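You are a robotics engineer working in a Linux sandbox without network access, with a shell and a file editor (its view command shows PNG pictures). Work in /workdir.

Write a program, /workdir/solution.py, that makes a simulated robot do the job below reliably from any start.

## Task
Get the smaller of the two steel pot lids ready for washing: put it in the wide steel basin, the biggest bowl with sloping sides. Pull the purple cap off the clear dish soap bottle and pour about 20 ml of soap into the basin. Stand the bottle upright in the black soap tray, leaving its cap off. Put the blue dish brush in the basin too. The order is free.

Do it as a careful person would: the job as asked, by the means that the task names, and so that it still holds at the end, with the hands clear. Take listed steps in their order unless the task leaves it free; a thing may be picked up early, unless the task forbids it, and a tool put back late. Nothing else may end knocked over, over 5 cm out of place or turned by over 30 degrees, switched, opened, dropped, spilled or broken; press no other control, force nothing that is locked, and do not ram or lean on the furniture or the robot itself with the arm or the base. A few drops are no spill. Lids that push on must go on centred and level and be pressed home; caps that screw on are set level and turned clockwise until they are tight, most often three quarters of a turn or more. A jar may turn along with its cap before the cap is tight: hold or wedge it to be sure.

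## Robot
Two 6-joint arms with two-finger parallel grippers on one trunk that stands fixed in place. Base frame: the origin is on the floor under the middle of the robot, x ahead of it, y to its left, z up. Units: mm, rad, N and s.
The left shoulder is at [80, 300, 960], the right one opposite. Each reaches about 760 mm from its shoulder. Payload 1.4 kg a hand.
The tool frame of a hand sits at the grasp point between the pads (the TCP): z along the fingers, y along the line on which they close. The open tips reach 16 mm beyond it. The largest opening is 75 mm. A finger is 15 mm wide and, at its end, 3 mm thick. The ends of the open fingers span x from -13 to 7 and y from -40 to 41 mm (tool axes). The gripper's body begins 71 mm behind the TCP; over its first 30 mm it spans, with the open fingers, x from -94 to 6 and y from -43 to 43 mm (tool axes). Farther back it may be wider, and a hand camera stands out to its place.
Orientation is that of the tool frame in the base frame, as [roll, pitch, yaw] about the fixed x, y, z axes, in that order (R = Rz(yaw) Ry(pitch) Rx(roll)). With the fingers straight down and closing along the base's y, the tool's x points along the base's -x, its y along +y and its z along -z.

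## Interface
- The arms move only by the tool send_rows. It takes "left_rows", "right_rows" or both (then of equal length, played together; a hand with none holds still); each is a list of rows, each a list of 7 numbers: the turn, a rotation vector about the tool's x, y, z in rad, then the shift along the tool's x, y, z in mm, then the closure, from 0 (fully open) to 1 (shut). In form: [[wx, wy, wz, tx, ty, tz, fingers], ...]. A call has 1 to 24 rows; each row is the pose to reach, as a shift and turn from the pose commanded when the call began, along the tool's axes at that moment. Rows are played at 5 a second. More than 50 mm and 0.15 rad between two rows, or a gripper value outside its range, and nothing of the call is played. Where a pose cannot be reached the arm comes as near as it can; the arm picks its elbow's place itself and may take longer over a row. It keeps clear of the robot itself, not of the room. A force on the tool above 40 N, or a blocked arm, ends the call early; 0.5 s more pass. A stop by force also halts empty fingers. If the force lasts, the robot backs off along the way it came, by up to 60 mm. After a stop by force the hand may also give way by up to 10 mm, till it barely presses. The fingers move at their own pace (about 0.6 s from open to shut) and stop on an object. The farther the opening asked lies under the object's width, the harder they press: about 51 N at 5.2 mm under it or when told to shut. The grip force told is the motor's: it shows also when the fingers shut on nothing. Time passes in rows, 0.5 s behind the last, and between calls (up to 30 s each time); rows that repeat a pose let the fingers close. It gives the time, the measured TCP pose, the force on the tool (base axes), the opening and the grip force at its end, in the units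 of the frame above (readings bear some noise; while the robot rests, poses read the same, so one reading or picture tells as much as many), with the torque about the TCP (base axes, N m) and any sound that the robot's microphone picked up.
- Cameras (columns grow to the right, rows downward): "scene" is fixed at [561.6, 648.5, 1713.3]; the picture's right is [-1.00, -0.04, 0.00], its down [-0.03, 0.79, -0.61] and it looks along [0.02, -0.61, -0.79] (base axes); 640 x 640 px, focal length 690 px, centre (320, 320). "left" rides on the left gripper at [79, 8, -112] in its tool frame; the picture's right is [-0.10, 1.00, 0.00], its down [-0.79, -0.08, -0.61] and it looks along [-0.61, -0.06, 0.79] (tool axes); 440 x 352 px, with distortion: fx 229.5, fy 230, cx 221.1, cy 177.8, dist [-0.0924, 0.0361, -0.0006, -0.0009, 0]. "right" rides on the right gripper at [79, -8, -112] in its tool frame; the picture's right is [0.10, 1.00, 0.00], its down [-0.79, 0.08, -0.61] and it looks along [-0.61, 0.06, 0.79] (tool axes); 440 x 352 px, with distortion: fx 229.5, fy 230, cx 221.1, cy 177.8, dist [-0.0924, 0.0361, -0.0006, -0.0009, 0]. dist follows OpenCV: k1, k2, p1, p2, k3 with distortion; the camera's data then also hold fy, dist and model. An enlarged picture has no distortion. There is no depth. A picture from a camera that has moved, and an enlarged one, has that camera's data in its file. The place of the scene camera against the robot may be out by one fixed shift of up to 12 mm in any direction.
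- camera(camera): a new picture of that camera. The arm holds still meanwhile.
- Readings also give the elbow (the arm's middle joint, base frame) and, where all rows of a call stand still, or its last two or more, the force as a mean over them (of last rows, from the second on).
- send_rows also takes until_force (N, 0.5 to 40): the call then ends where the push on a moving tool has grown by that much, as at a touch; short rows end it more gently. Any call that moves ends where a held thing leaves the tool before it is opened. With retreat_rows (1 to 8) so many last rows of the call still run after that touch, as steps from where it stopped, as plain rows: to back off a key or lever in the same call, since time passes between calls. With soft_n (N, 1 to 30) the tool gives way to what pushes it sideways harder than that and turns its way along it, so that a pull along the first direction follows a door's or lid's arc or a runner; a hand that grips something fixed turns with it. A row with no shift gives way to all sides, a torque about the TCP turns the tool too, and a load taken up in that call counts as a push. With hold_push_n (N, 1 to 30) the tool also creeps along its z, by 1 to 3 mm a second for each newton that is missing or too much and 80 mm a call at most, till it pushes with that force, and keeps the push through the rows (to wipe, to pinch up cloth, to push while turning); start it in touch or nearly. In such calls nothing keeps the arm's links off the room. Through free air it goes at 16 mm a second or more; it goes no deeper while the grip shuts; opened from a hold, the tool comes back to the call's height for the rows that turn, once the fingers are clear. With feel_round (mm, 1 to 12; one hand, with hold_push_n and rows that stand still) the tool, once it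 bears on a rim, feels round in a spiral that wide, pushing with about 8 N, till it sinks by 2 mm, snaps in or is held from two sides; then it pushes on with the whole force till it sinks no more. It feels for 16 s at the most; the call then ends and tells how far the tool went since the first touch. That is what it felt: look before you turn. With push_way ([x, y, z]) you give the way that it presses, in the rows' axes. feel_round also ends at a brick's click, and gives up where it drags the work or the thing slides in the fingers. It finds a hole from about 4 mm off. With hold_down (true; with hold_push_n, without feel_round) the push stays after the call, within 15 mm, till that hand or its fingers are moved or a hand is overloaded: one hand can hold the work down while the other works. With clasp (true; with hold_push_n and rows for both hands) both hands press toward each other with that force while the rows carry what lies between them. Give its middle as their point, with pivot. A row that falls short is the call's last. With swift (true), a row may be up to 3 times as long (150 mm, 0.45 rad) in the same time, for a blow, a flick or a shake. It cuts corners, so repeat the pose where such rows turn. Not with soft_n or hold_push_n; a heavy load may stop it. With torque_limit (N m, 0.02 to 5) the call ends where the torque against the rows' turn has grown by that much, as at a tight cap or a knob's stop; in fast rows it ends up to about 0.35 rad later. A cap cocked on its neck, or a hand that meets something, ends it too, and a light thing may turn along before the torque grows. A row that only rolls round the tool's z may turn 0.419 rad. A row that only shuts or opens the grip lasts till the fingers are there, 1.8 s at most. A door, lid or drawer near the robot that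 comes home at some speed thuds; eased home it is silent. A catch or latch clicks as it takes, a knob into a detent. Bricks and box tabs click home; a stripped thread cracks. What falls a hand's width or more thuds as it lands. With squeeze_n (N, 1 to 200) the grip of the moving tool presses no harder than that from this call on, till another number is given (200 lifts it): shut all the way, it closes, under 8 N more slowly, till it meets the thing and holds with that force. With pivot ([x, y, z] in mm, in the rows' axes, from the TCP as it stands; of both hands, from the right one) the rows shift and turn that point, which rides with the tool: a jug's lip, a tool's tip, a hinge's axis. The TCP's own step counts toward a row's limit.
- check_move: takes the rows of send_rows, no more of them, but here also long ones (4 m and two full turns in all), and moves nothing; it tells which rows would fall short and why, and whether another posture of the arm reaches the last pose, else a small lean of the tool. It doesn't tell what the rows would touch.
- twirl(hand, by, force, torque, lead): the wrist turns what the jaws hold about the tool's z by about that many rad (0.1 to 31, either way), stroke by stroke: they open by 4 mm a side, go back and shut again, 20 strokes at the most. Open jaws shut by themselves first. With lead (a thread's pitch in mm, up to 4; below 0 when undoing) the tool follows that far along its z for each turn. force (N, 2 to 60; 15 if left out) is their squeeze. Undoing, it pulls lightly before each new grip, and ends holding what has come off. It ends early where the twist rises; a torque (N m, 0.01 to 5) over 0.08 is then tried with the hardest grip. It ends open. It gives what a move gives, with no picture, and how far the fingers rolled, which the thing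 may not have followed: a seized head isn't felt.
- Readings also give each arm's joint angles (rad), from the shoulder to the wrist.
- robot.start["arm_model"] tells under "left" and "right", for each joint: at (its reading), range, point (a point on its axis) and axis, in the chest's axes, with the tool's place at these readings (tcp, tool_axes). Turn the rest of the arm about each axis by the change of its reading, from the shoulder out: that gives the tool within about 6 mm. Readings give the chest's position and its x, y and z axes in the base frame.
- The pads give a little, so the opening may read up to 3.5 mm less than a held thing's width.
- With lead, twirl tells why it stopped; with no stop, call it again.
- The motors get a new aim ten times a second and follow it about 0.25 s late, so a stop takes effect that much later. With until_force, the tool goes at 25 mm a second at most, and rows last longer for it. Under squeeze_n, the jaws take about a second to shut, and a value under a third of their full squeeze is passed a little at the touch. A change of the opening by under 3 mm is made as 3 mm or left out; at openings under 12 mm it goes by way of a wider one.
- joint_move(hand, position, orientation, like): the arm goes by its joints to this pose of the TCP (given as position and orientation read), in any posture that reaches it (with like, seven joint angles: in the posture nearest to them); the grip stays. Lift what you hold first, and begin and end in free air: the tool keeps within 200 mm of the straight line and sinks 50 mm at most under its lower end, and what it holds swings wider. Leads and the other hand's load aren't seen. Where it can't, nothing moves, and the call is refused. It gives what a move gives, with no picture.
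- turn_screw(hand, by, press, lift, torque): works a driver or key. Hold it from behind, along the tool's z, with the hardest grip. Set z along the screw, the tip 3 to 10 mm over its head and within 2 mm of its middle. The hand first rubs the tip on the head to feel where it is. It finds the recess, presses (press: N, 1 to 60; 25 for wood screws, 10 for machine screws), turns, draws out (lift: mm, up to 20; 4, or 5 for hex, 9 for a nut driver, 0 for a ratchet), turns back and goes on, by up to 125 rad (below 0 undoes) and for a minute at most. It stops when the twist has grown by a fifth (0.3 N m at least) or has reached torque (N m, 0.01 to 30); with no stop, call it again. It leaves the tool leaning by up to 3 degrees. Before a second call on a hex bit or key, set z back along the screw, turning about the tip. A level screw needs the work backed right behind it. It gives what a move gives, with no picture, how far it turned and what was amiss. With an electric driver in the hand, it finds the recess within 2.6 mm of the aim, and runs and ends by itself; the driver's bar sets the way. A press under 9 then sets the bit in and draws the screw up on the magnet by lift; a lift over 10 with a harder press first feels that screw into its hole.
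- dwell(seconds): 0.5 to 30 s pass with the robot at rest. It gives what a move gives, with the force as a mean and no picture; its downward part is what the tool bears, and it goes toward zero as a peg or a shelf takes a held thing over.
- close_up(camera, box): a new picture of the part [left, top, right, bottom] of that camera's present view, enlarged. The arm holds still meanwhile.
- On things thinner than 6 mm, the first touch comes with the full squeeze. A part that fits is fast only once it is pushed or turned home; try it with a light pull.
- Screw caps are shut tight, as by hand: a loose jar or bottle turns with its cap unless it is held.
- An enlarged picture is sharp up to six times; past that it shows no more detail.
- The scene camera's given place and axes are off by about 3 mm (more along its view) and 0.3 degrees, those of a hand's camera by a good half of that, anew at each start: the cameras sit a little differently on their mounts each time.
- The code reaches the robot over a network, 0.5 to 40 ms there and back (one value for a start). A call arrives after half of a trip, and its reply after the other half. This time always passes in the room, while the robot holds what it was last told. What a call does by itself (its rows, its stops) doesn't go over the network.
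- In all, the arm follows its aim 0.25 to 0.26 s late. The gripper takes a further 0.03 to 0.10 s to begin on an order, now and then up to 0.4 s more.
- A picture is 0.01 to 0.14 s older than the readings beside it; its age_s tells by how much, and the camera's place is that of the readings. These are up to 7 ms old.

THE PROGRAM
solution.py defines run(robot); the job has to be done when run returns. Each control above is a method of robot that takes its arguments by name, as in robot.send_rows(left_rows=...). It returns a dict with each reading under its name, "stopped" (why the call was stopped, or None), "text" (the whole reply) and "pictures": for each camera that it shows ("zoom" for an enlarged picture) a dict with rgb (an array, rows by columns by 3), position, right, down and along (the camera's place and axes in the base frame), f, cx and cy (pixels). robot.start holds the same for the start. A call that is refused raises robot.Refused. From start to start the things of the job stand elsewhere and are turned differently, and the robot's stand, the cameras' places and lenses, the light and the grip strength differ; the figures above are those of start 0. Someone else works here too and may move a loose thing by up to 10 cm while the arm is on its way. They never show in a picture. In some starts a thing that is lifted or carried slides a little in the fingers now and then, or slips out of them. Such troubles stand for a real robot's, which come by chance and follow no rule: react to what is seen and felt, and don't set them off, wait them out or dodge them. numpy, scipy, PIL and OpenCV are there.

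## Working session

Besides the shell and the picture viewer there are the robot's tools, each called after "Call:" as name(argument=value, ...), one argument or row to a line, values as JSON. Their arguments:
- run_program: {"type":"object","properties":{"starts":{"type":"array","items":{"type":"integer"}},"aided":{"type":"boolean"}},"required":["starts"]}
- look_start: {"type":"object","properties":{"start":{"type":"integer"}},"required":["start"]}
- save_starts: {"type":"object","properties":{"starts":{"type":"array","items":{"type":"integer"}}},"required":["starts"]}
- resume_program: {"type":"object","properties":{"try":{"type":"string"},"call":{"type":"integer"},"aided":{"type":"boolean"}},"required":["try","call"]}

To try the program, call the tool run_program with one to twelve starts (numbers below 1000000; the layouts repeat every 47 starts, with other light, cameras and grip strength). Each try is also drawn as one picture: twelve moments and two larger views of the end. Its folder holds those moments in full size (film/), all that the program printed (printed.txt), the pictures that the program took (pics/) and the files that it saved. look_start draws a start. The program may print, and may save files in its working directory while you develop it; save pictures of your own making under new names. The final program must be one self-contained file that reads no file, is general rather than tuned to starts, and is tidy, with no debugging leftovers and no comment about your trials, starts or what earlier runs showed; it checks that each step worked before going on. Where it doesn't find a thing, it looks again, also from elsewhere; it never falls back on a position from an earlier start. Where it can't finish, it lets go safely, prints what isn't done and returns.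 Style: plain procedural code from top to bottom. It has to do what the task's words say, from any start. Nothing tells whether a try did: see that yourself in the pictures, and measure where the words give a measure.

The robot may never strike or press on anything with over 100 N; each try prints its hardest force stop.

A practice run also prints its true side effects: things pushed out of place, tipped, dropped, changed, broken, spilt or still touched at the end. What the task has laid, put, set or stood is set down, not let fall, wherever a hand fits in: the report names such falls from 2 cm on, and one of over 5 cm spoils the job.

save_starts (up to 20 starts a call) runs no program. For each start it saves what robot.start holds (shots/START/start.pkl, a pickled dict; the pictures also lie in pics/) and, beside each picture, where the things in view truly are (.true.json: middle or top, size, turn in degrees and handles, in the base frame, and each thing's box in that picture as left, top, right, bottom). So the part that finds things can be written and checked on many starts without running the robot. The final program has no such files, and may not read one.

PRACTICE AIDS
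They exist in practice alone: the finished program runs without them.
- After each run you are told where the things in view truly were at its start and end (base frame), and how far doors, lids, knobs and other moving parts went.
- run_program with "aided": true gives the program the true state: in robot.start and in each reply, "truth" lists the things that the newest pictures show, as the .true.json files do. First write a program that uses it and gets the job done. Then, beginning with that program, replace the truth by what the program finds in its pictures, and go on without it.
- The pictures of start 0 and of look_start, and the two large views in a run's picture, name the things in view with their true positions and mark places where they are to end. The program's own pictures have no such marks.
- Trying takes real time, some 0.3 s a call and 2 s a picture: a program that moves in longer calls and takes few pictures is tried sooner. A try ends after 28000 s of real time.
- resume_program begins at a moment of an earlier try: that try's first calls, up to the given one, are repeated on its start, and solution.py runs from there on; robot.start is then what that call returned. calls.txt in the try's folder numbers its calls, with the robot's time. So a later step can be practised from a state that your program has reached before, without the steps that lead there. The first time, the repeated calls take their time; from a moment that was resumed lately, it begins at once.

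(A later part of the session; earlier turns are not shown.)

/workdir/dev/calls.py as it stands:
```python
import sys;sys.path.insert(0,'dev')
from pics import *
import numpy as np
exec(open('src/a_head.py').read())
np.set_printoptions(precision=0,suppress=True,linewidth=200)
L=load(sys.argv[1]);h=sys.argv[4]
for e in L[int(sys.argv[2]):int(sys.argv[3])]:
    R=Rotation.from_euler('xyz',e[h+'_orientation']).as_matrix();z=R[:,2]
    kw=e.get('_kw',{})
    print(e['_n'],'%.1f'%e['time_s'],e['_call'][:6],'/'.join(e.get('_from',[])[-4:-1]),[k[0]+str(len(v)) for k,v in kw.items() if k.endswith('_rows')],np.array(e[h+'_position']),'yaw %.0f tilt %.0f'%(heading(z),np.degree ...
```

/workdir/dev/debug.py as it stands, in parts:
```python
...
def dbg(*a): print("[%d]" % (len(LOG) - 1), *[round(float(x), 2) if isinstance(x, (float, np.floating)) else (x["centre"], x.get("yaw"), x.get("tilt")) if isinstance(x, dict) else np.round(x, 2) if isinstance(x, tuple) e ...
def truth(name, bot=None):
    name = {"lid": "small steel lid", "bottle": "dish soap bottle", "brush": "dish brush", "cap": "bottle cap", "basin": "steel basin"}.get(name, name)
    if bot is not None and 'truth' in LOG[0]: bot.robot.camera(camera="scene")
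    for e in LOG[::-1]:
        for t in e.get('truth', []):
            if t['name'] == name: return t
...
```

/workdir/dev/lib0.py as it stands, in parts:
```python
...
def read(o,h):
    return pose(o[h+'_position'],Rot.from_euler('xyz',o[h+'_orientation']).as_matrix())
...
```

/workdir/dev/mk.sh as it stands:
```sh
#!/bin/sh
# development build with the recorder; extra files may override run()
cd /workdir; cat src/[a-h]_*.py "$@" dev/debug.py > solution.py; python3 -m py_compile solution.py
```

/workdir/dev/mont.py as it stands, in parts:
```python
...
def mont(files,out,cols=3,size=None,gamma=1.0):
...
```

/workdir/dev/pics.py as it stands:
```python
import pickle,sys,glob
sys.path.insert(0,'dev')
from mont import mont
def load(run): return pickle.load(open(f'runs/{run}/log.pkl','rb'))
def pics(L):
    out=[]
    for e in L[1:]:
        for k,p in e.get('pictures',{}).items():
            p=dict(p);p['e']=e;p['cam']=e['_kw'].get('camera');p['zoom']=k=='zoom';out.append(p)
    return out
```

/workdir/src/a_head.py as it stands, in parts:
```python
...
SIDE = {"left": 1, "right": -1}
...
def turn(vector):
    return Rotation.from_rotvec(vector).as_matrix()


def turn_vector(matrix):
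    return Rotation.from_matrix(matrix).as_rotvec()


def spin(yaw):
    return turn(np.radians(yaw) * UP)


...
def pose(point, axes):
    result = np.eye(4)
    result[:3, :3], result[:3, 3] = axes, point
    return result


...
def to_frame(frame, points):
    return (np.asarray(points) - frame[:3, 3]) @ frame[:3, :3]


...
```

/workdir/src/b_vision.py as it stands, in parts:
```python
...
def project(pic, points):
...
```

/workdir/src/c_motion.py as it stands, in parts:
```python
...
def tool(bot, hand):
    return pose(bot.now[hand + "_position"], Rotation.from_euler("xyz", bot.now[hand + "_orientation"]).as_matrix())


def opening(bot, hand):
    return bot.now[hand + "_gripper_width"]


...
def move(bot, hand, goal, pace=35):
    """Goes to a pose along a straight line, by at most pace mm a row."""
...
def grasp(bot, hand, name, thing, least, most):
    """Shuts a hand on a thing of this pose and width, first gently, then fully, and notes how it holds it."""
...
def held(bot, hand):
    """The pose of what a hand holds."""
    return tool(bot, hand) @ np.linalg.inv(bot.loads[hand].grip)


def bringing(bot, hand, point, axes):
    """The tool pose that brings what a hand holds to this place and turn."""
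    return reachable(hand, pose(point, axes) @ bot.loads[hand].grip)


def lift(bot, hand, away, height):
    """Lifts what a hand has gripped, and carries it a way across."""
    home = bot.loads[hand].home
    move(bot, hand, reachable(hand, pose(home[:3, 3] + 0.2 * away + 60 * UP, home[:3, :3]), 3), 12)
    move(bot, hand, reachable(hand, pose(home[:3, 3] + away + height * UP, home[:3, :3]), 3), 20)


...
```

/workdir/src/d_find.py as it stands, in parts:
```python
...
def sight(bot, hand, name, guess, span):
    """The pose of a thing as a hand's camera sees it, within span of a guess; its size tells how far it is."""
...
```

```bash
cd /workdir; for s in 48 50 51 52 54 59; do echo == $s; grep -E 'poured|tipped' runs/031_start$s/dbg.txt | sed -E 's/\(\[.*, ([0-9]+)\)/true \1/; s/^\[[0-9]+\] //' |tr '\n' '|'; done; echo; head -22 runs/031_start48/dbg.txt | cut -c1-110; echo; sed -n '/find brush/,$p' runs/031_start54/dbg.txt | head -9 | cut -c1-110; echo;  sed -n '/down bottle/,$p' runs/031_start59/dbg.txt | grep -v 'sight' | head -60 | cut -c1-130
```

```text
== 48
tipped 98.5 98.21 true 99|poured 9.97 gave 9.97 expected 4.0|tipped 100.69 100.15 true 101|poured 16.8 gave 6.83 expected 8.38|tipped 100.6 99.9 true 101|poured 23.1 gave 6.3 expected 3.2|== 50
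tipped 98.5 98.24 true 97|poured 3.68 gave 3.68 expected 4.0|tipped 104.0 103.42 true 102|poured 22.58 gave 18.9 expected 14.49|== 51
tipped 98.5 97.66 true 97|poured 3.15 gave 3.15 expected 4.0|tipped 104.0 103.16 true 103|poured 18.38 gave 15.23 expected 14.22|== 52
tipped 98.5 97.86 true 95|poured 1.05 gave 1.05 expected 4.0|tipped 104.0 103.31 true 101|poured 14.7 gave 13.65 expected 13.17|tipped 103.34 102.79 true 101|poured 17.33 gave 2.62 expected 5.3|tipped 103.93 103.3 true 101|poured 23.63 gave 6.3 expected 2.67|== 54
tipped 98.5 98.07 true 95|poured 0 gave -1.05 expected 4.0|tipped 104.0 103.34 true 100|poured 8.4 gave 8.4 expected 12.65|tipped 107.22 105.83 true 103|poured 19.43 gave 11.03 expected 11.6|== 59
tipped 98.5 97.56 true 95|poured 1.05 gave 1.05 expected 4.0|tipped 104.0 102.97 true 101|poured 12.08 gave 11.03 expected 13.17|tipped 105.05 104.02 true 102|poured 21.0 gave 8.93 expected 7.92|
[6] find basin [646.  50. 951.] 0 0.81
[7] find lid [678.2 367.  908. ] 0 0.69
[8] find basin [646.  50. 951.] 0 0.82
[9] find cap [ 601.2 -104.6 1015. ] 0 0.92
[12] sight cap [ 601.9 -105.8 1037.2] [ 0.7 -1.1 22.2] [0. 0.] 0.52
[14] sight cap [ 596.  -104.1 1038. ] [-5.8  1.7  0.8] [0. 0.] 0.59
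[15] turn [ 0.8 -4.  21. ] ([599.0, -101.0, 942.0], 178.0, 0)
[17] sight cap [ 613.2 -103.5 1047.2] [17.2  0.6  9.2] [0. 0.] 0.43
[19] sight cap [ 612.9 -106.3 1045.5] [-0.3 -2.8 -1.7] [0. 0.] 0.42
[21] sight cap [ 616.4 -104.3 1051.4] [3.5 2.  5.9] [0. 0.] 0.4
[21] TROUBLE pull_cap the cap is not where it was
[25] find basin [646.  50. 951.] 0 0.81
[26] find lid [678.3 366.7 908. ] 0 0.7
[27] find basin [646.  50. 951.] 0 0.81
[28] find cap [ 601.4 -105.1 1015. ] 0 0.94
[31] sight cap [ 601.1 -106.8 1037.2] [-0.2 -1.7 22.2] [0. 0.] 0.53
[33] sight cap [ 596.9 -105.6 1038.3] [-4.2  1.2  1. ] [0. 0.] 0.59
[34] turn [ 0.8 -4.  21. ] ([599.0, -101.0, 942.0], 178.0, 0)
[36] sight cap [ 614.  -103.5 1047.6] [17.1  2.1  9.4] [0. 0.] 0.4
[36] TROUBLE pull_cap the cap is not where it was
[40] find basin [646.  50. 951.] 0 0.82
[41] find lid [678.3 366.8 908. ] 0 0.69

[169] find brush [579.5 -99.  885. ] 2.0 0.93
[172] sight brush [570.  -70.7 909. ] [-9.5 28.2 24. ] [ 0. -9.] 0.41
[172] TROUBLE brush_to_basin the brush is not where it was
[176] find basin [698. 146. 951.] 0 0.73
[177] find brush [579.6 -98.9 885. ] 2.0 0.93
[180] sight brush [566.7 -70.9 911.6] [-12.9  28.   26.6] [ 0. -9.] 0.41
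[180] TROUBLE brush_to_basin the brush is not where it was
[184] find basin [698. 146. 951.] 0 0.73
[185] find brush [579.5 -98.9 885. ] 2.0 0.93

[118] down bottle ([623.0, -234.0, 945.0], -150.0, 1)
[121] collar -19.0 1.28
[125] find basin [694. 162. 951.] 0 0.88
[127] find lid [796.1 397.  908. ] 0 0.74
[133] short left 12.9
[138] short left 6.83
[143] short left 4.67
[144] drag tilt 49.0
[150] lower 21.68 [ 0.  27.1  1.1  0.5]
[151] touch 48.53 [ 2.2 -0.1 -8.3] ([793.0, 391.0, 887.0], 6.0, 0)
[153] drag 46.75 [-100.   -12.8  -15. ] ([793.0, 391.0, 887.0], 6.0, 0)
[158] find lid [796.1 397.  908. ] 0 0.74
[164] short left 8.24
[171] short left 8.39
[172] drag tilt 49.0
[177] short left 17.45
[184] lower 19.25 [ 0.  18.2  8.3  6.9  4.3  5.1  3.2 -0.2]
[185] touch 51.74 [  7.9   0.8 -10.7] ([796.0, 391.0, 887.0], 6.0, 0)
[187] drag 50.59 [-93.4 -11.9 -18.5] ([789.0, 390.0, 887.0], 7.0, 0)
[192] find lid [791.8 396.1 908. ] 0 0.74
[208] drag tilt 48.0
[213] short left 19.35
[213] TROUBLE lid_to_basin the left hand does not get to its place
[217] find basin [694. 162. 951.] 0 0.88
[219] find lid [791.9 396.2 908. ] 0 0.74
[230] drag tilt 48.0
[236] lower 20.35 [ 0.  19.4  4.9  0.7  0.9]
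[237] touch 49.22 [ 4.1  0.7 -9.6] ([790.0, 390.0, 887.0], 7.0, 0)
[239] drag 47.61 [-97.6 -12.5 -17. ] ([743.0, 386.0, 887.0], 6.0, 0)
[244] find lid [746.3 391.6 908. ] 0 0.69
[251] drag tilt 45.0
[261] lower 21.15 [ 0.   0.5  9.   3.6  5.3  3.5  1.6 -0.3]
[262] touch 48.01 [ 9.3  2.5 -8.8] ([746.0, 386.0, 887.0], 6.0, 0)
[264] drag 49.39 [-81.6  -9.6  -9.9] ([658.0, 376.0, 887.0], 4.0, 0)
[269] find lid [655.2 379.  908. ] 0 0.61
[279] grasp lid 40.2
[282] TROUBLE lid_to_basin stopped in row 7 (left hand): the held thing left the tool; the commanded pose is now the measured one
[286] find basin [694. 160. 951.] 0 0.62
[287] lid in 0.27 ([620.0, 285.0, 944.0], 7.0, 62)
[289] find lid [616.6 202.2 908. ] 0 0.36
[290] OUT OF REACH left [ 450.  350. 1130.] -20.7 27.95
[291] survey lid [616.6 202.2 908. ] 0 0.36
[292] OUT OF REACH left [ 450.  150. 1130.] -36.66 175.23
[293] survey lid [616.6 202.2 908. ] 0 0.36
[294] TROUBLE lid_to_basin the lid is not to be seen
[295] find basin [694. 160. 951.] 0 0.65
[296] lid in 0.27 ([620.0, 285.0, 944.0], 7.0, 62)
[298] find lid [619.9 248.5 908. ] 0 0.35
[299] OUT OF REACH left [ 450.  350. 1130.] -20.7 30.78
[300] survey lid [619.9 248.5 908. ] 0 0.35
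[301] OUT OF REACH left [ 450.  150. 1130.] -36.66 188.29
[302] survey lid [619.9 248.5 908. ] 0 0.35
[303] TROUBLE lid_to_basin the lid is not to be seen
[304] find basin [694. 160. 951.] 0 0.65
[305] lid in 0.27 ([620.0, 285.0, 944.0], 7.0, 62)
[307] find lid [619.9 248.5 908. ] 0 0.35
[308] OUT OF REACH left [ 450.  350. 1130.] -20.7 26.85
[309] survey lid [619.9 248.5 908. ] 0 0.35
[310] OUT OF REACH left [ 450.  150. 1130.] -36.66 187.0
[311] survey lid [619.9 248.5 908. ] 0 0.35
```

```bash
cd /workdir && cat > /tmp/v.py <<'E'
import sys;sys.path.insert(0,'dev')
from pics import *
ims=[]
for run,ns in (('031_start48',(12,14,17,21)),('031_start54',(172,169)),('031_start59',(283,286))):
    L=load(run)
    ims+=[p['rgb'] for p in pics(L) if p['e']['_n'] in ns]
mont(ims,'view/a.png',4,400,0.9)
for n in range(278,286):
    e=L[n]
    print(n,[(t['centre'],t['tilt']) for t in e.get('truth',[]) if t['name']=='small steel lid'])
E
python3 /tmp/v.py; python3 dev/calls.py 031_start59 276 286 left; sed -n '/find lid \[655/,/TROUBLE/p' runs/031_start59/dbg.txt
```

```text
278 [([653.0, 377.0, 887.0], 0)]
279 [([653.0, 377.0, 887.0], 0)]
280 [([642.0, 376.0, 920.0], 3)]
281 [([622.0, 373.0, 1012.0], 0)]
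282 [([620.0, 285.0, 944.0], 62)]
283 [([620.0, 285.0, 944.0], 62)]
284 [([620.0, 285.0, 944.0], 62)]
285 [([620.0, 285.0, 944.0], 62)]
276 376.7 send_r home_in/reach/move ['l3'] [637. 378. 919.] yaw 8 tilt 53 w 74.9 g 0.1 F [-10.  -1.  -1.] 
277 376.7 close_ take_lid/home_in/sight [] [637. 378. 919.] yaw 8 tilt 53 w 74.9 g 0.1 F [-10.  -1.  -1.] 
278 380.2 send_r lid_to_basin/take_lid/grasp ['l7'] [639. 379. 921.] yaw 7 tilt 53 w 40.6 g 30.6 F [-1. -1.  2.] 
279 381.6 send_r lid_to_basin/take_lid/grasp ['l4'] [639. 379. 921.] yaw 7 tilt 54 w 40.2 g 51.2 F [-1. -1.  2.] 
280 383.2 send_r take_lid/lift/move ['l6'] [630. 378. 956.] yaw 7 tilt 50 w 40.2 g 51.2 F [-0. -0. -4.] 
281 384.8 send_r take_lid/lift/move ['l5'] [ 609.  376. 1047.] yaw 8 tilt 54 w 40.2 g 50.5 F [9. 2. 2.] 
282 387.0 send_r lay_in_basin/reach/move ['l9'] [ 644.  236. 1073.] yaw -5 tilt 57 w 0.0 g 40.5 F [2. 0. 1.] stopped in row 7 (left hand): the held thing left the tool; 
283 388.5 send_r attempt/recover/open_to ['l4'] [ 644.  236. 1072.] yaw -5 tilt 57 w 30.1 g 0.1 F [ 2. -0.  1.] 
284 390.2 send_r recover/withdraw/move ['l6'] [ 634.  238. 1152.] yaw -5 tilt 60 w 30.1 g 0.0 F [-5.  0. -4.] 
285 392.9 send_r withdraw/park/move ['l11'] [348. 319. 970.] yaw 0 tilt 40 w 30.1 g 0.2 F [ 4. -2.  3.] 
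[269] find lid [655.2 379.  908. ] 0 0.61
[271] sight lid [647.8 379.2 922.8] [-7.4  0.1 14.8] [0. 0.] 0.69
[273] sight lid [647.8 379.2 921.1] [-0.   0.  -1.7] [0. 0.] 0.69
[275] sight lid [642.2 378.9 919.8] [-5.5 -0.3 -1.3] [0. 0.] 0.7
[277] sight lid [642.1 378.2 917.8] [-0.2 -0.7 -1.9] [0. 0.] 0.63
[279] grasp lid 40.2
[282] TROUBLE lid_to_basin stopped in row 7 (left hand): the held thing left the tool; the commanded pose is now the measured one
```

View /workdir/view/a.png

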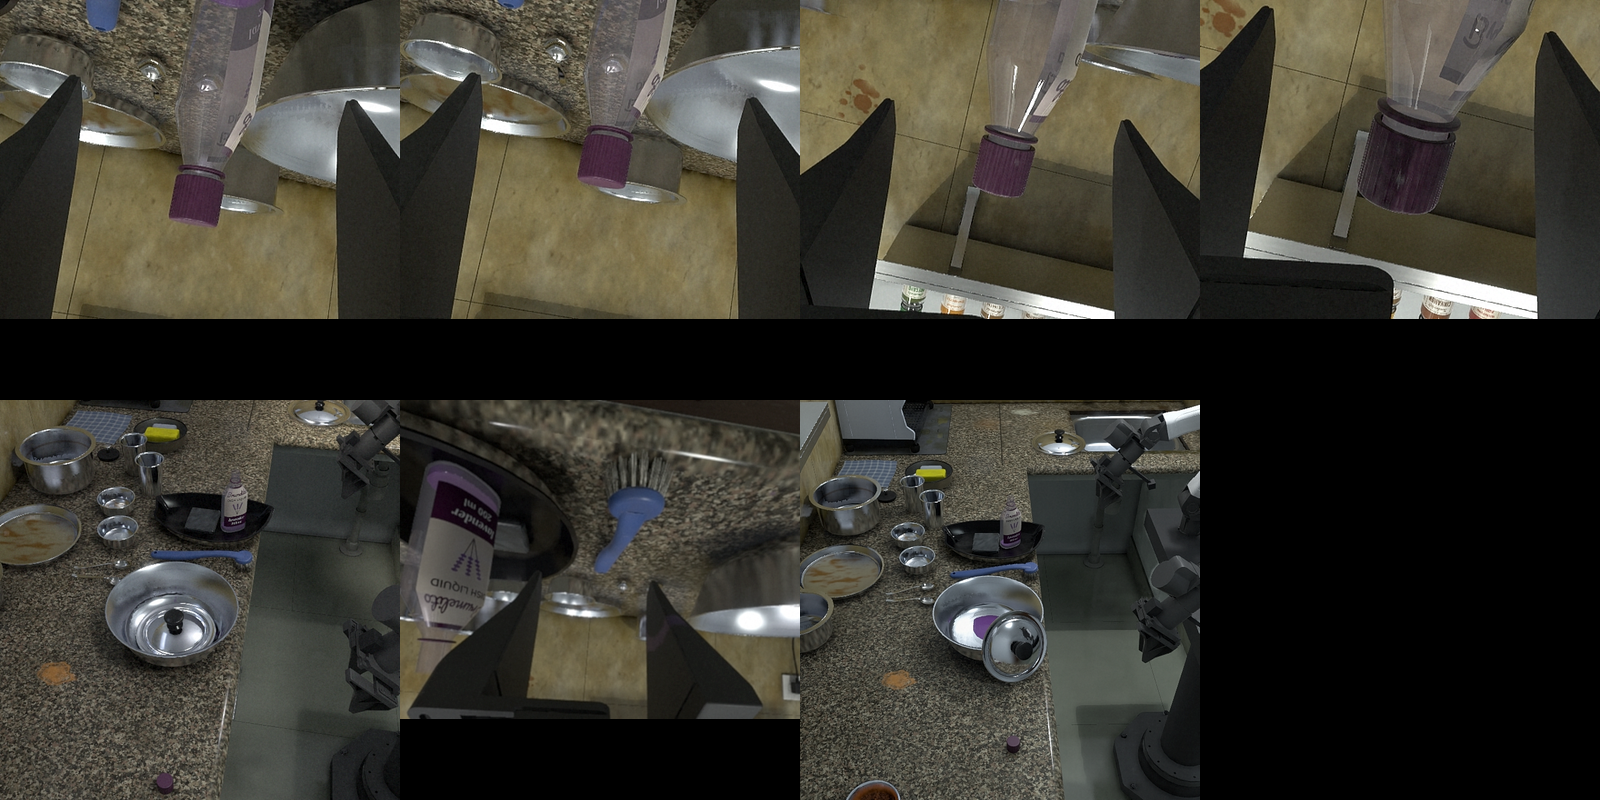

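```bash
cd /workdir && sed -n '/find lid \[796/,/find lid \[655/p' runs/031_start59/dbg.txt | grep -E 'sight|touch' | cut -c1-100; python3 dev/calls.py 031_start59 143 155 left | cut -c1-140; cat > /tmp/v.py <<'E'
import sys;sys.path.insert(0,'dev')
from pics import *
import numpy as np
exec(open('src/a_head.py').read());exec(open('src/b_vision.py').read())
L=load('031_start59');ims=[]
for p in pics(L):
    if p['e']['_n'] in (151,185,237,262):
        c=project(p,[740,385,880]).astype(int);ims.append(p['rgb'][c[1]-90:c[1]+70,max(c[0]-110,0):c[0]+150])
ims+=[p['rgb'] for p in pics(L) if p['e']['_n'] in (144,172,230,251)]
mont(ims,'view/a.png',4,440,0.7)
E
python3 /tmp/v.py
```

```text
[15] sight cap [ 662.4   -9.8 1025.1] [ 2.4 12.1 10.1] [0. 0.] 0.78
[18] sight cap [ 661.9  -13.9 1030.3] [-0.6 -4.1  5.2] [0. 0.] 0.68
[20] sight cap [ 657.9  -17.6 1029.1] [-4.  -3.7 -1.2] [0. 0.] 0.69
[31] sight cap [ 446.9  -16.6 1056. ] [ 6.9 -1.5  4.1] [0. 0.] 0.85
[33] sight cap [ 445.5  -18.  1053.1] [-1.4 -1.4 -2.8] [0. 0.] 0.85
[129] sight lid [798.5 399.1 926.4] [ 2.4  2.1 18.4] [0. 0.] 0.63
[134] sight lid [786.3 395.5 928.1] [-12.2  -3.6   1.7] [0. 0.] 0.64
[139] sight lid [783.  393.8 928.1] [-3.3 -1.7 -0.1] [0. 0.] 0.67
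[144] sight lid [784.6 394.4 926.6] [ 1.5  0.6 -1.5] [0. 0.] 0.65
[151] touch 48.53 [ 2.2 -0.1 -8.3] ([793.0, 391.0, 887.0], 6.0, 0)
[160] sight lid [803.3 399.5 924.6] [ 7.2  2.5 16.6] [0. 0.] 0.64
[165] sight lid [785.6 395.4 928.4] [-17.7  -4.1   3.9] [0. 0.] 0.66
[167] sight lid [785.1 393.6 926.1] [-0.5 -1.7 -2.3] [0. 0.] 0.65
[172] sight lid [784.6 392.8 928.5] [-0.5 -0.8  2.4] [0. 0.] 0.66
[185] touch 51.74 [  7.9   0.8 -10.7] ([796.0, 391.0, 887.0], 6.0, 0)
[194] sight lid [799.  398.1 922.4] [ 7.2  2.  14.4] [0. 0.] 0.63
[197] sight lid [781.7 396.4 932. ] [-17.2  -1.8   9.6] [0. 0.] 0.68
[200] sight lid [797.1 397.2 925.5] [15.3  0.9 -6.5] [0. 0.] 0.65
[202] sight lid [780.7 394.  926.7] [-16.4  -3.2   1.1] [0. 0.] 0.65
[204] sight lid [781.1 392.3 928.1] [ 0.5 -1.7  1.5] [0. 0.] 0.66
[208] sight lid [781.4 392.3 926.1] [ 0.2 -0.1 -2. ] [0. 0.] 0.66
[221] sight lid [798.5 398.1 922.2] [ 6.6  1.9 14.2] [0. 0.] 0.64
[225] sight lid [780.  395.7 927.5] [-18.4  -2.4   5.4] [0. 0.] 0.67
[227] sight lid [781.1 394.9 929. ] [ 1.1 -0.8  1.4] [0. 0.] 0.67
[230] sight lid [781.3 393.4 926.3] [ 0.1 -1.5 -2.7] [0. 0.] 0.66
[237] touch 49.22 [ 4.1  0.7 -9.6] ([790.0, 390.0, 887.0], 7.0, 0)
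[246] sight lid [745.2 392.  923. ] [-1.2  0.4 15. ] [0. 0.] 0.67
[248] sight lid [733.1 391.4 924.1] [-12.1  -0.6   1.1] [0. 0.] 0.67
[251] sight lid [730.6 391.2 923. ] [-2.5 -0.2 -1.1] [0. 0.] 0.7
[262] touch 48.01 [ 9.3  2.5 -8.8] ([746.0, 386.0, 887.0], 6.0, 0)
143 233.9 send_r home_in/reach/move ['l1'] [711. 384. 935.] yaw 8 tilt 50 w 74.9 g 0.1 F [11.  2. -0.] 
144 233.9 close_ drag_lid/home_in/sight [] [711. 384. 935.] yaw 8 tilt 50 w 74.9 g 0.1 F [11.  2. -0.] 
145 235.9 send_r take_lid/drag_lid/open_to ['l4'] [711. 384. 938.] yaw 7 tilt 50 w 0.0 g 37.1 F [9. 1. 1.] 
146 236.8 send_r drag_lid/reach/move ['l2'] [718. 385. 937.] yaw 8 tilt 51 w 0.0 g 36.9 F [-15.  -2.  -3.] 
147 237.7 send_r drag_lid/reach/move ['l2'] [719. 385. 925.] yaw 7 tilt 49 w 0.0 g 37.3 F [-8. -1. -1.] 
148 238.8 send_r lower/shift/move ['l3'] [714. 385. 898.] yaw 7 tilt 46 w 0.0 g 37.2 F [7. 2. 1.] 
149 239.9 send_r lower/shift/move ['l3'] [716. 385. 897.] yaw 7 tilt 47 w 0.0 g 37.5 F [8. 1. 1.] 
150 241.0 send_r lower/shift/move ['l3'] [719. 385. 896.] yaw 7 tilt 49 w 0.0 g 37.2 F [13.  2.  1.] 
151 241.0 camera lid_to_basin/take_lid/drag_lid [] [719. 385. 896.] yaw 7 tilt 49 w 0.0 g 37.2 F [13.  2.  1.] 
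152 246.2 send_r drag_lid/shift/move ['l23'] [617. 373. 890.] yaw 7 tilt 47 w 0.0 g 37.2 F [ 6.  1. -0.] 
153 246.2 camera lid_to_basin/take_lid/drag_lid [] [617. 373. 890.] yaw 7 tilt 47 w 0.0 g 37.2 F [ 6.  1. -0.] 
154 247.7 send_r drag_lid/shift/move ['l5'] [614. 372. 945.] yaw 7 tilt 47 w 0.0 g 37.3 F [-2. -1. -3.] 
```

View /workdir/view/a.png

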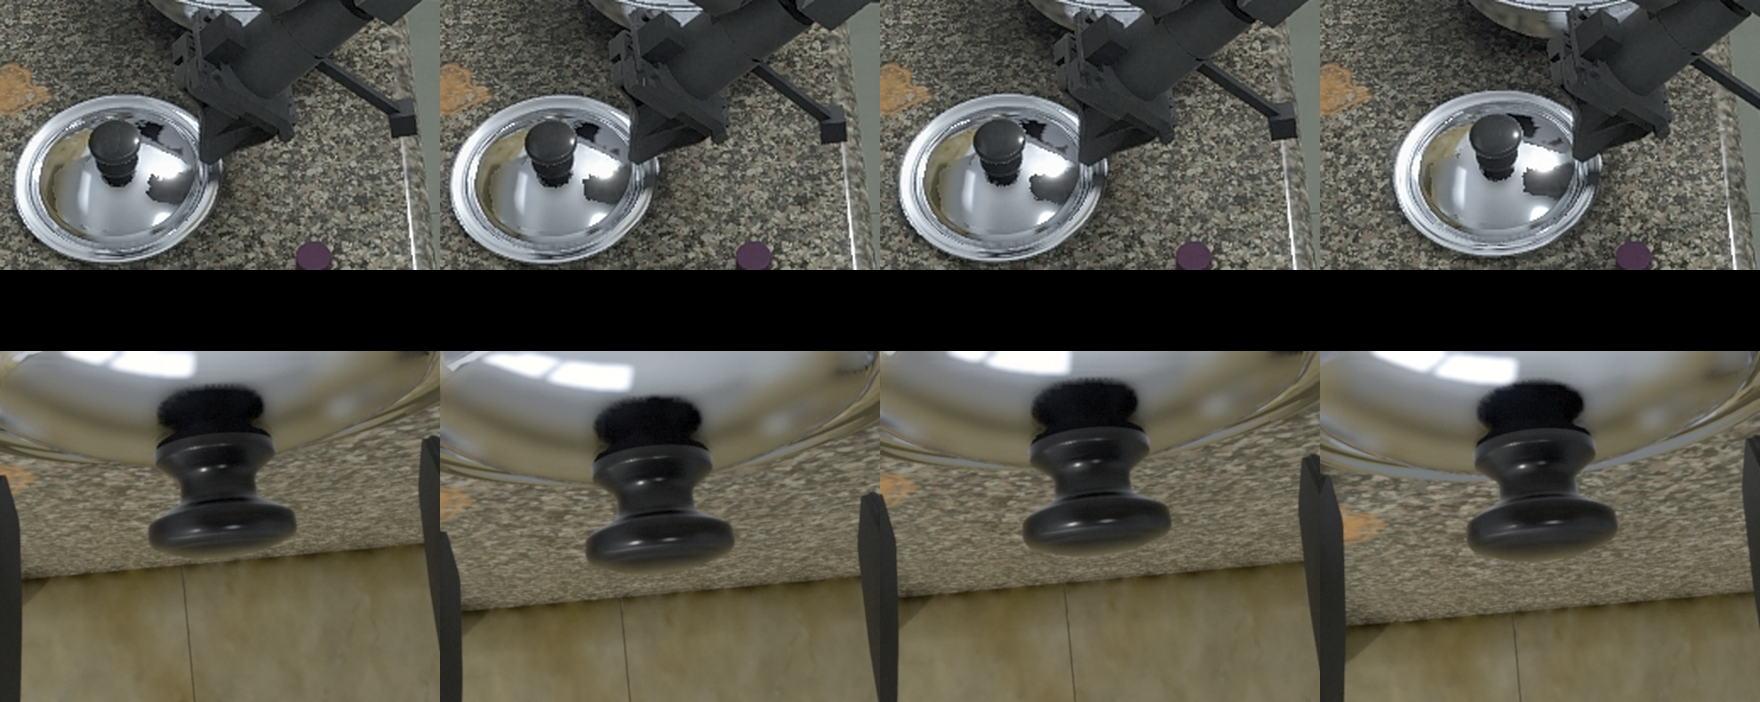

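```bash
cd /workdir && sed -n 274,283p runs/031_start59/calls.txt; cat > dev/x.py <<'E'


def run(robot):
    bot = SimpleNamespace(robot=robot, now=robot.start, closure={hand: 0.0 for hand in SIDE}, loads={}, touched=set(),
                          offset={hand: np.zeros(3) for hand in SIDE})
    bot.first = {hand: tool(bot, hand) for hand in SIDE}
    knob = pose([642.1, 378.2, 917.8], spin(7.5))
    grasp(bot, "left", "lid", knob, 33, 43)
    def look():
        k = sight(bot, "left", "lid", held(bot, "left"), 15)
        dbg("in hand", to_frame(tool(bot, "left"), k[:3, 3]), opening(bot, "left"), tool(bot, "left")[:3, 3], truth("lid"))
    look()
    lift(bot, "left", -30 * knob[:3, 0], 125)
    look()
    goal = bringing(bot, "left", [670, 170, 1045], spin(-13))
    for k in range(8, 0, -1):
        here = tool(bot, "left")
        move(bot, "left", pose(here[:3, 3] + (goal - here)[:3, 3] / k, turn(turn_vector(goal[:3, :3] @ here[:3, :3].T) / k) @ here[:3, :3]), 25)
        look()
E
dev/mk.sh dev/x.py
```

```text
274 375.3 s send_rows
275 375.3 s close_up
276 376.7 s send_rows
277 376.7 s close_up
278 380.2 s send_rows
279 381.6 s send_rows
280 383.2 s send_rows
281 384.8 s send_rows
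282 387.0 s send_rows
283 388.5 s send_rows
```

Call:
resume_program(
  try="031_start59",
  call=277,
  aided=true,
)

```text
start 59: the program ran to its end; ended at 392 s after 17 calls; force stops 0; side effects: small lid was dropped, not set down; small steel lid was let fall 8 cm into its place; picture: runs/032_start59/film.png
truly, at the start (base frame, mm): small steel lid middle [793.0, 391.0, 887.0], turned 6.0 degrees; steel basin middle [690.0, 160.0, 905.0], turned -180.0 degrees; dish soap bottle middle [657.0, -16.0, 942.0], turned 175.0 degrees; black soap tray top [670.0, -220.0, 863.0], turned 180.0 degrees; dish brush middle [670.0, -80.0, 880.0], turned -180.0 degrees; soap tray middle [675.0, -219.0, 877.0], turned 180.0 degrees; scouring pad middle [696.0, -229.0, 870.0]; bottle cap middle [657.0, -16.0, 1015.0], turned 175.0 degrees
truly, at the end (base frame, mm): small steel lid middle [626.0, 291.0, 942.0], turned 8.0 degrees; steel basin middle [690.0, 160.0, 905.0], turned -180.0 degrees; dish soap bottle middle [624.0, -232.0, 945.0], turned -151.0 degrees; black soap tray top [670.0, -220.0, 863.0], turned -180.0 degrees; dish brush middle [670.0, -80.0, 880.0], turned -180.0 degrees; bottle cap middle [642.0, 483.0, 872.0], turned -9.0 degrees; soap tray middle [675.0, -219.0, 877.0], turned -180.0 degrees; scouring pad middle [696.0, -229.0, 870.0]; teaspoon middle [895.0, 25.0, 867.0], turned 174.0 degrees; teaspoon middle [900.0, -20.0, 867.0], turned -170.0 degrees
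truly, parts that move: top drawer slides from 0 (shut) to 515 (open) mm: -0 at the start, -0 to -0 on the way, -0 at the end; second drawer slides from 0 (shut) to 515 (open) mm: 0 at the start, 0 to 0 on the way, 0 at the end; right low cupboard door turns from 0 (shut) to 108 (open) degrees: 0 at the start, 0 to 0 on the way, 0 at the end
  [13] STOP stopped in row 2 (left hand): the held thing left the tool; the commanded pose is now the measured one
FAILED ['move', 'play'] Trouble('stopped in row 2 (left hand): the held thing left the tool; the commanded pose is now the measured one') raise Trouble(bot.now["stopped"])
```

```bash
cd /workdir; dev/mk.sh; wc -l src/*.py solution.py; cat runs/032_start59/dbg.txt | head -60; cat dev/x.py
```

```text
  124 src/a_head.py
  245 src/b_vision.py
  165 src/c_motion.py
   81 src/d_find.py
  208 src/e_bottle.py
   86 src/f_lid.py
   54 src/g_brush.py
   44 src/h_run.py
 1044 solution.py
 2051 total
[2] grasp lid 40.2
[3] sight lid [648.  380.8 915.8] [ 5.9  2.6 -2. ] [0. 0.] 0.46
[3] in hand [-1.2  0.6  9.7] 40.2 [639.7 379.1 920.6] ([653.0, 377.0, 887.0], 4.0, 0)
[6] sight lid [ 618.7  376.6 1038.8] [ 7.6  2.8 -2.6] [0. 0.] 0.47
[6] in hand [-1.7  0.6 11.4] 40.2 [ 608.7  374.7 1044.2] ([622.0, 373.0, 1009.0], 4.0, 0)
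[8] sight lid [ 623.5  352.6 1051.9] [ 7.9  3.1 -2.6] [0. 0.] 0.48
[8] in hand [-1.7  1.1 11.7] 40.2 [ 613.2  350.5 1057.3] ([627.0, 351.0, 1023.0], 2.0, 1)
[10] sight lid [ 630.1  328.2 1051.5] [ 7.8  2.2 -2.2] [0. 0.] 0.49
[10] in hand [-1.9  0.6 11.2] 40.2 [ 619.9  327.1 1056.5] ([634.0, 328.0, 1023.0], 0.0, 2)
[12] sight lid [ 638.5  302.9 1051.4] [ 7.7  2.3 -2.2] [0. 0.] 0.49
[12] in hand [-1.7  1.1 11.1] 40.2 [ 628.4  301.8 1056.4] ([643.0, 302.0, 1022.0], -3.0, 2)


def run(robot):
    bot = SimpleNamespace(robot=robot, now=robot.start, closure={hand: 0.0 for hand in SIDE}, loads={}, touched=set(),
                          offset={hand: np.zeros(3) for hand in SIDE})
    bot.first = {hand: tool(bot, hand) for hand in SIDE}
    knob = pose([642.1, 378.2, 917.8], spin(7.5))
    grasp(bot, "left", "lid", knob, 33, 43)
    def look():
        k = sight(bot, "left", "lid", held(bot, "left"), 15)
        dbg("in hand", to_frame(tool(bot, "left"), k[:3, 3]), opening(bot, "left"), tool(bot, "left")[:3, 3], truth("lid"))
    look()
    lift(bot, "left", -30 * knob[:3, 0], 125)
    look()
    goal = bringing(bot, "left", [670, 170, 1045], spin(-13))
    for k in range(8, 0, -1):
        here = tool(bot, "left")
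        move(bot, "left", pose(here[:3, 3] + (goal - here)[:3, 3] / k, turn(turn_vector(goal[:3, :3] @ here[:3, :3].T) / k) @ here[:3, :3]), 25)
        look()
```

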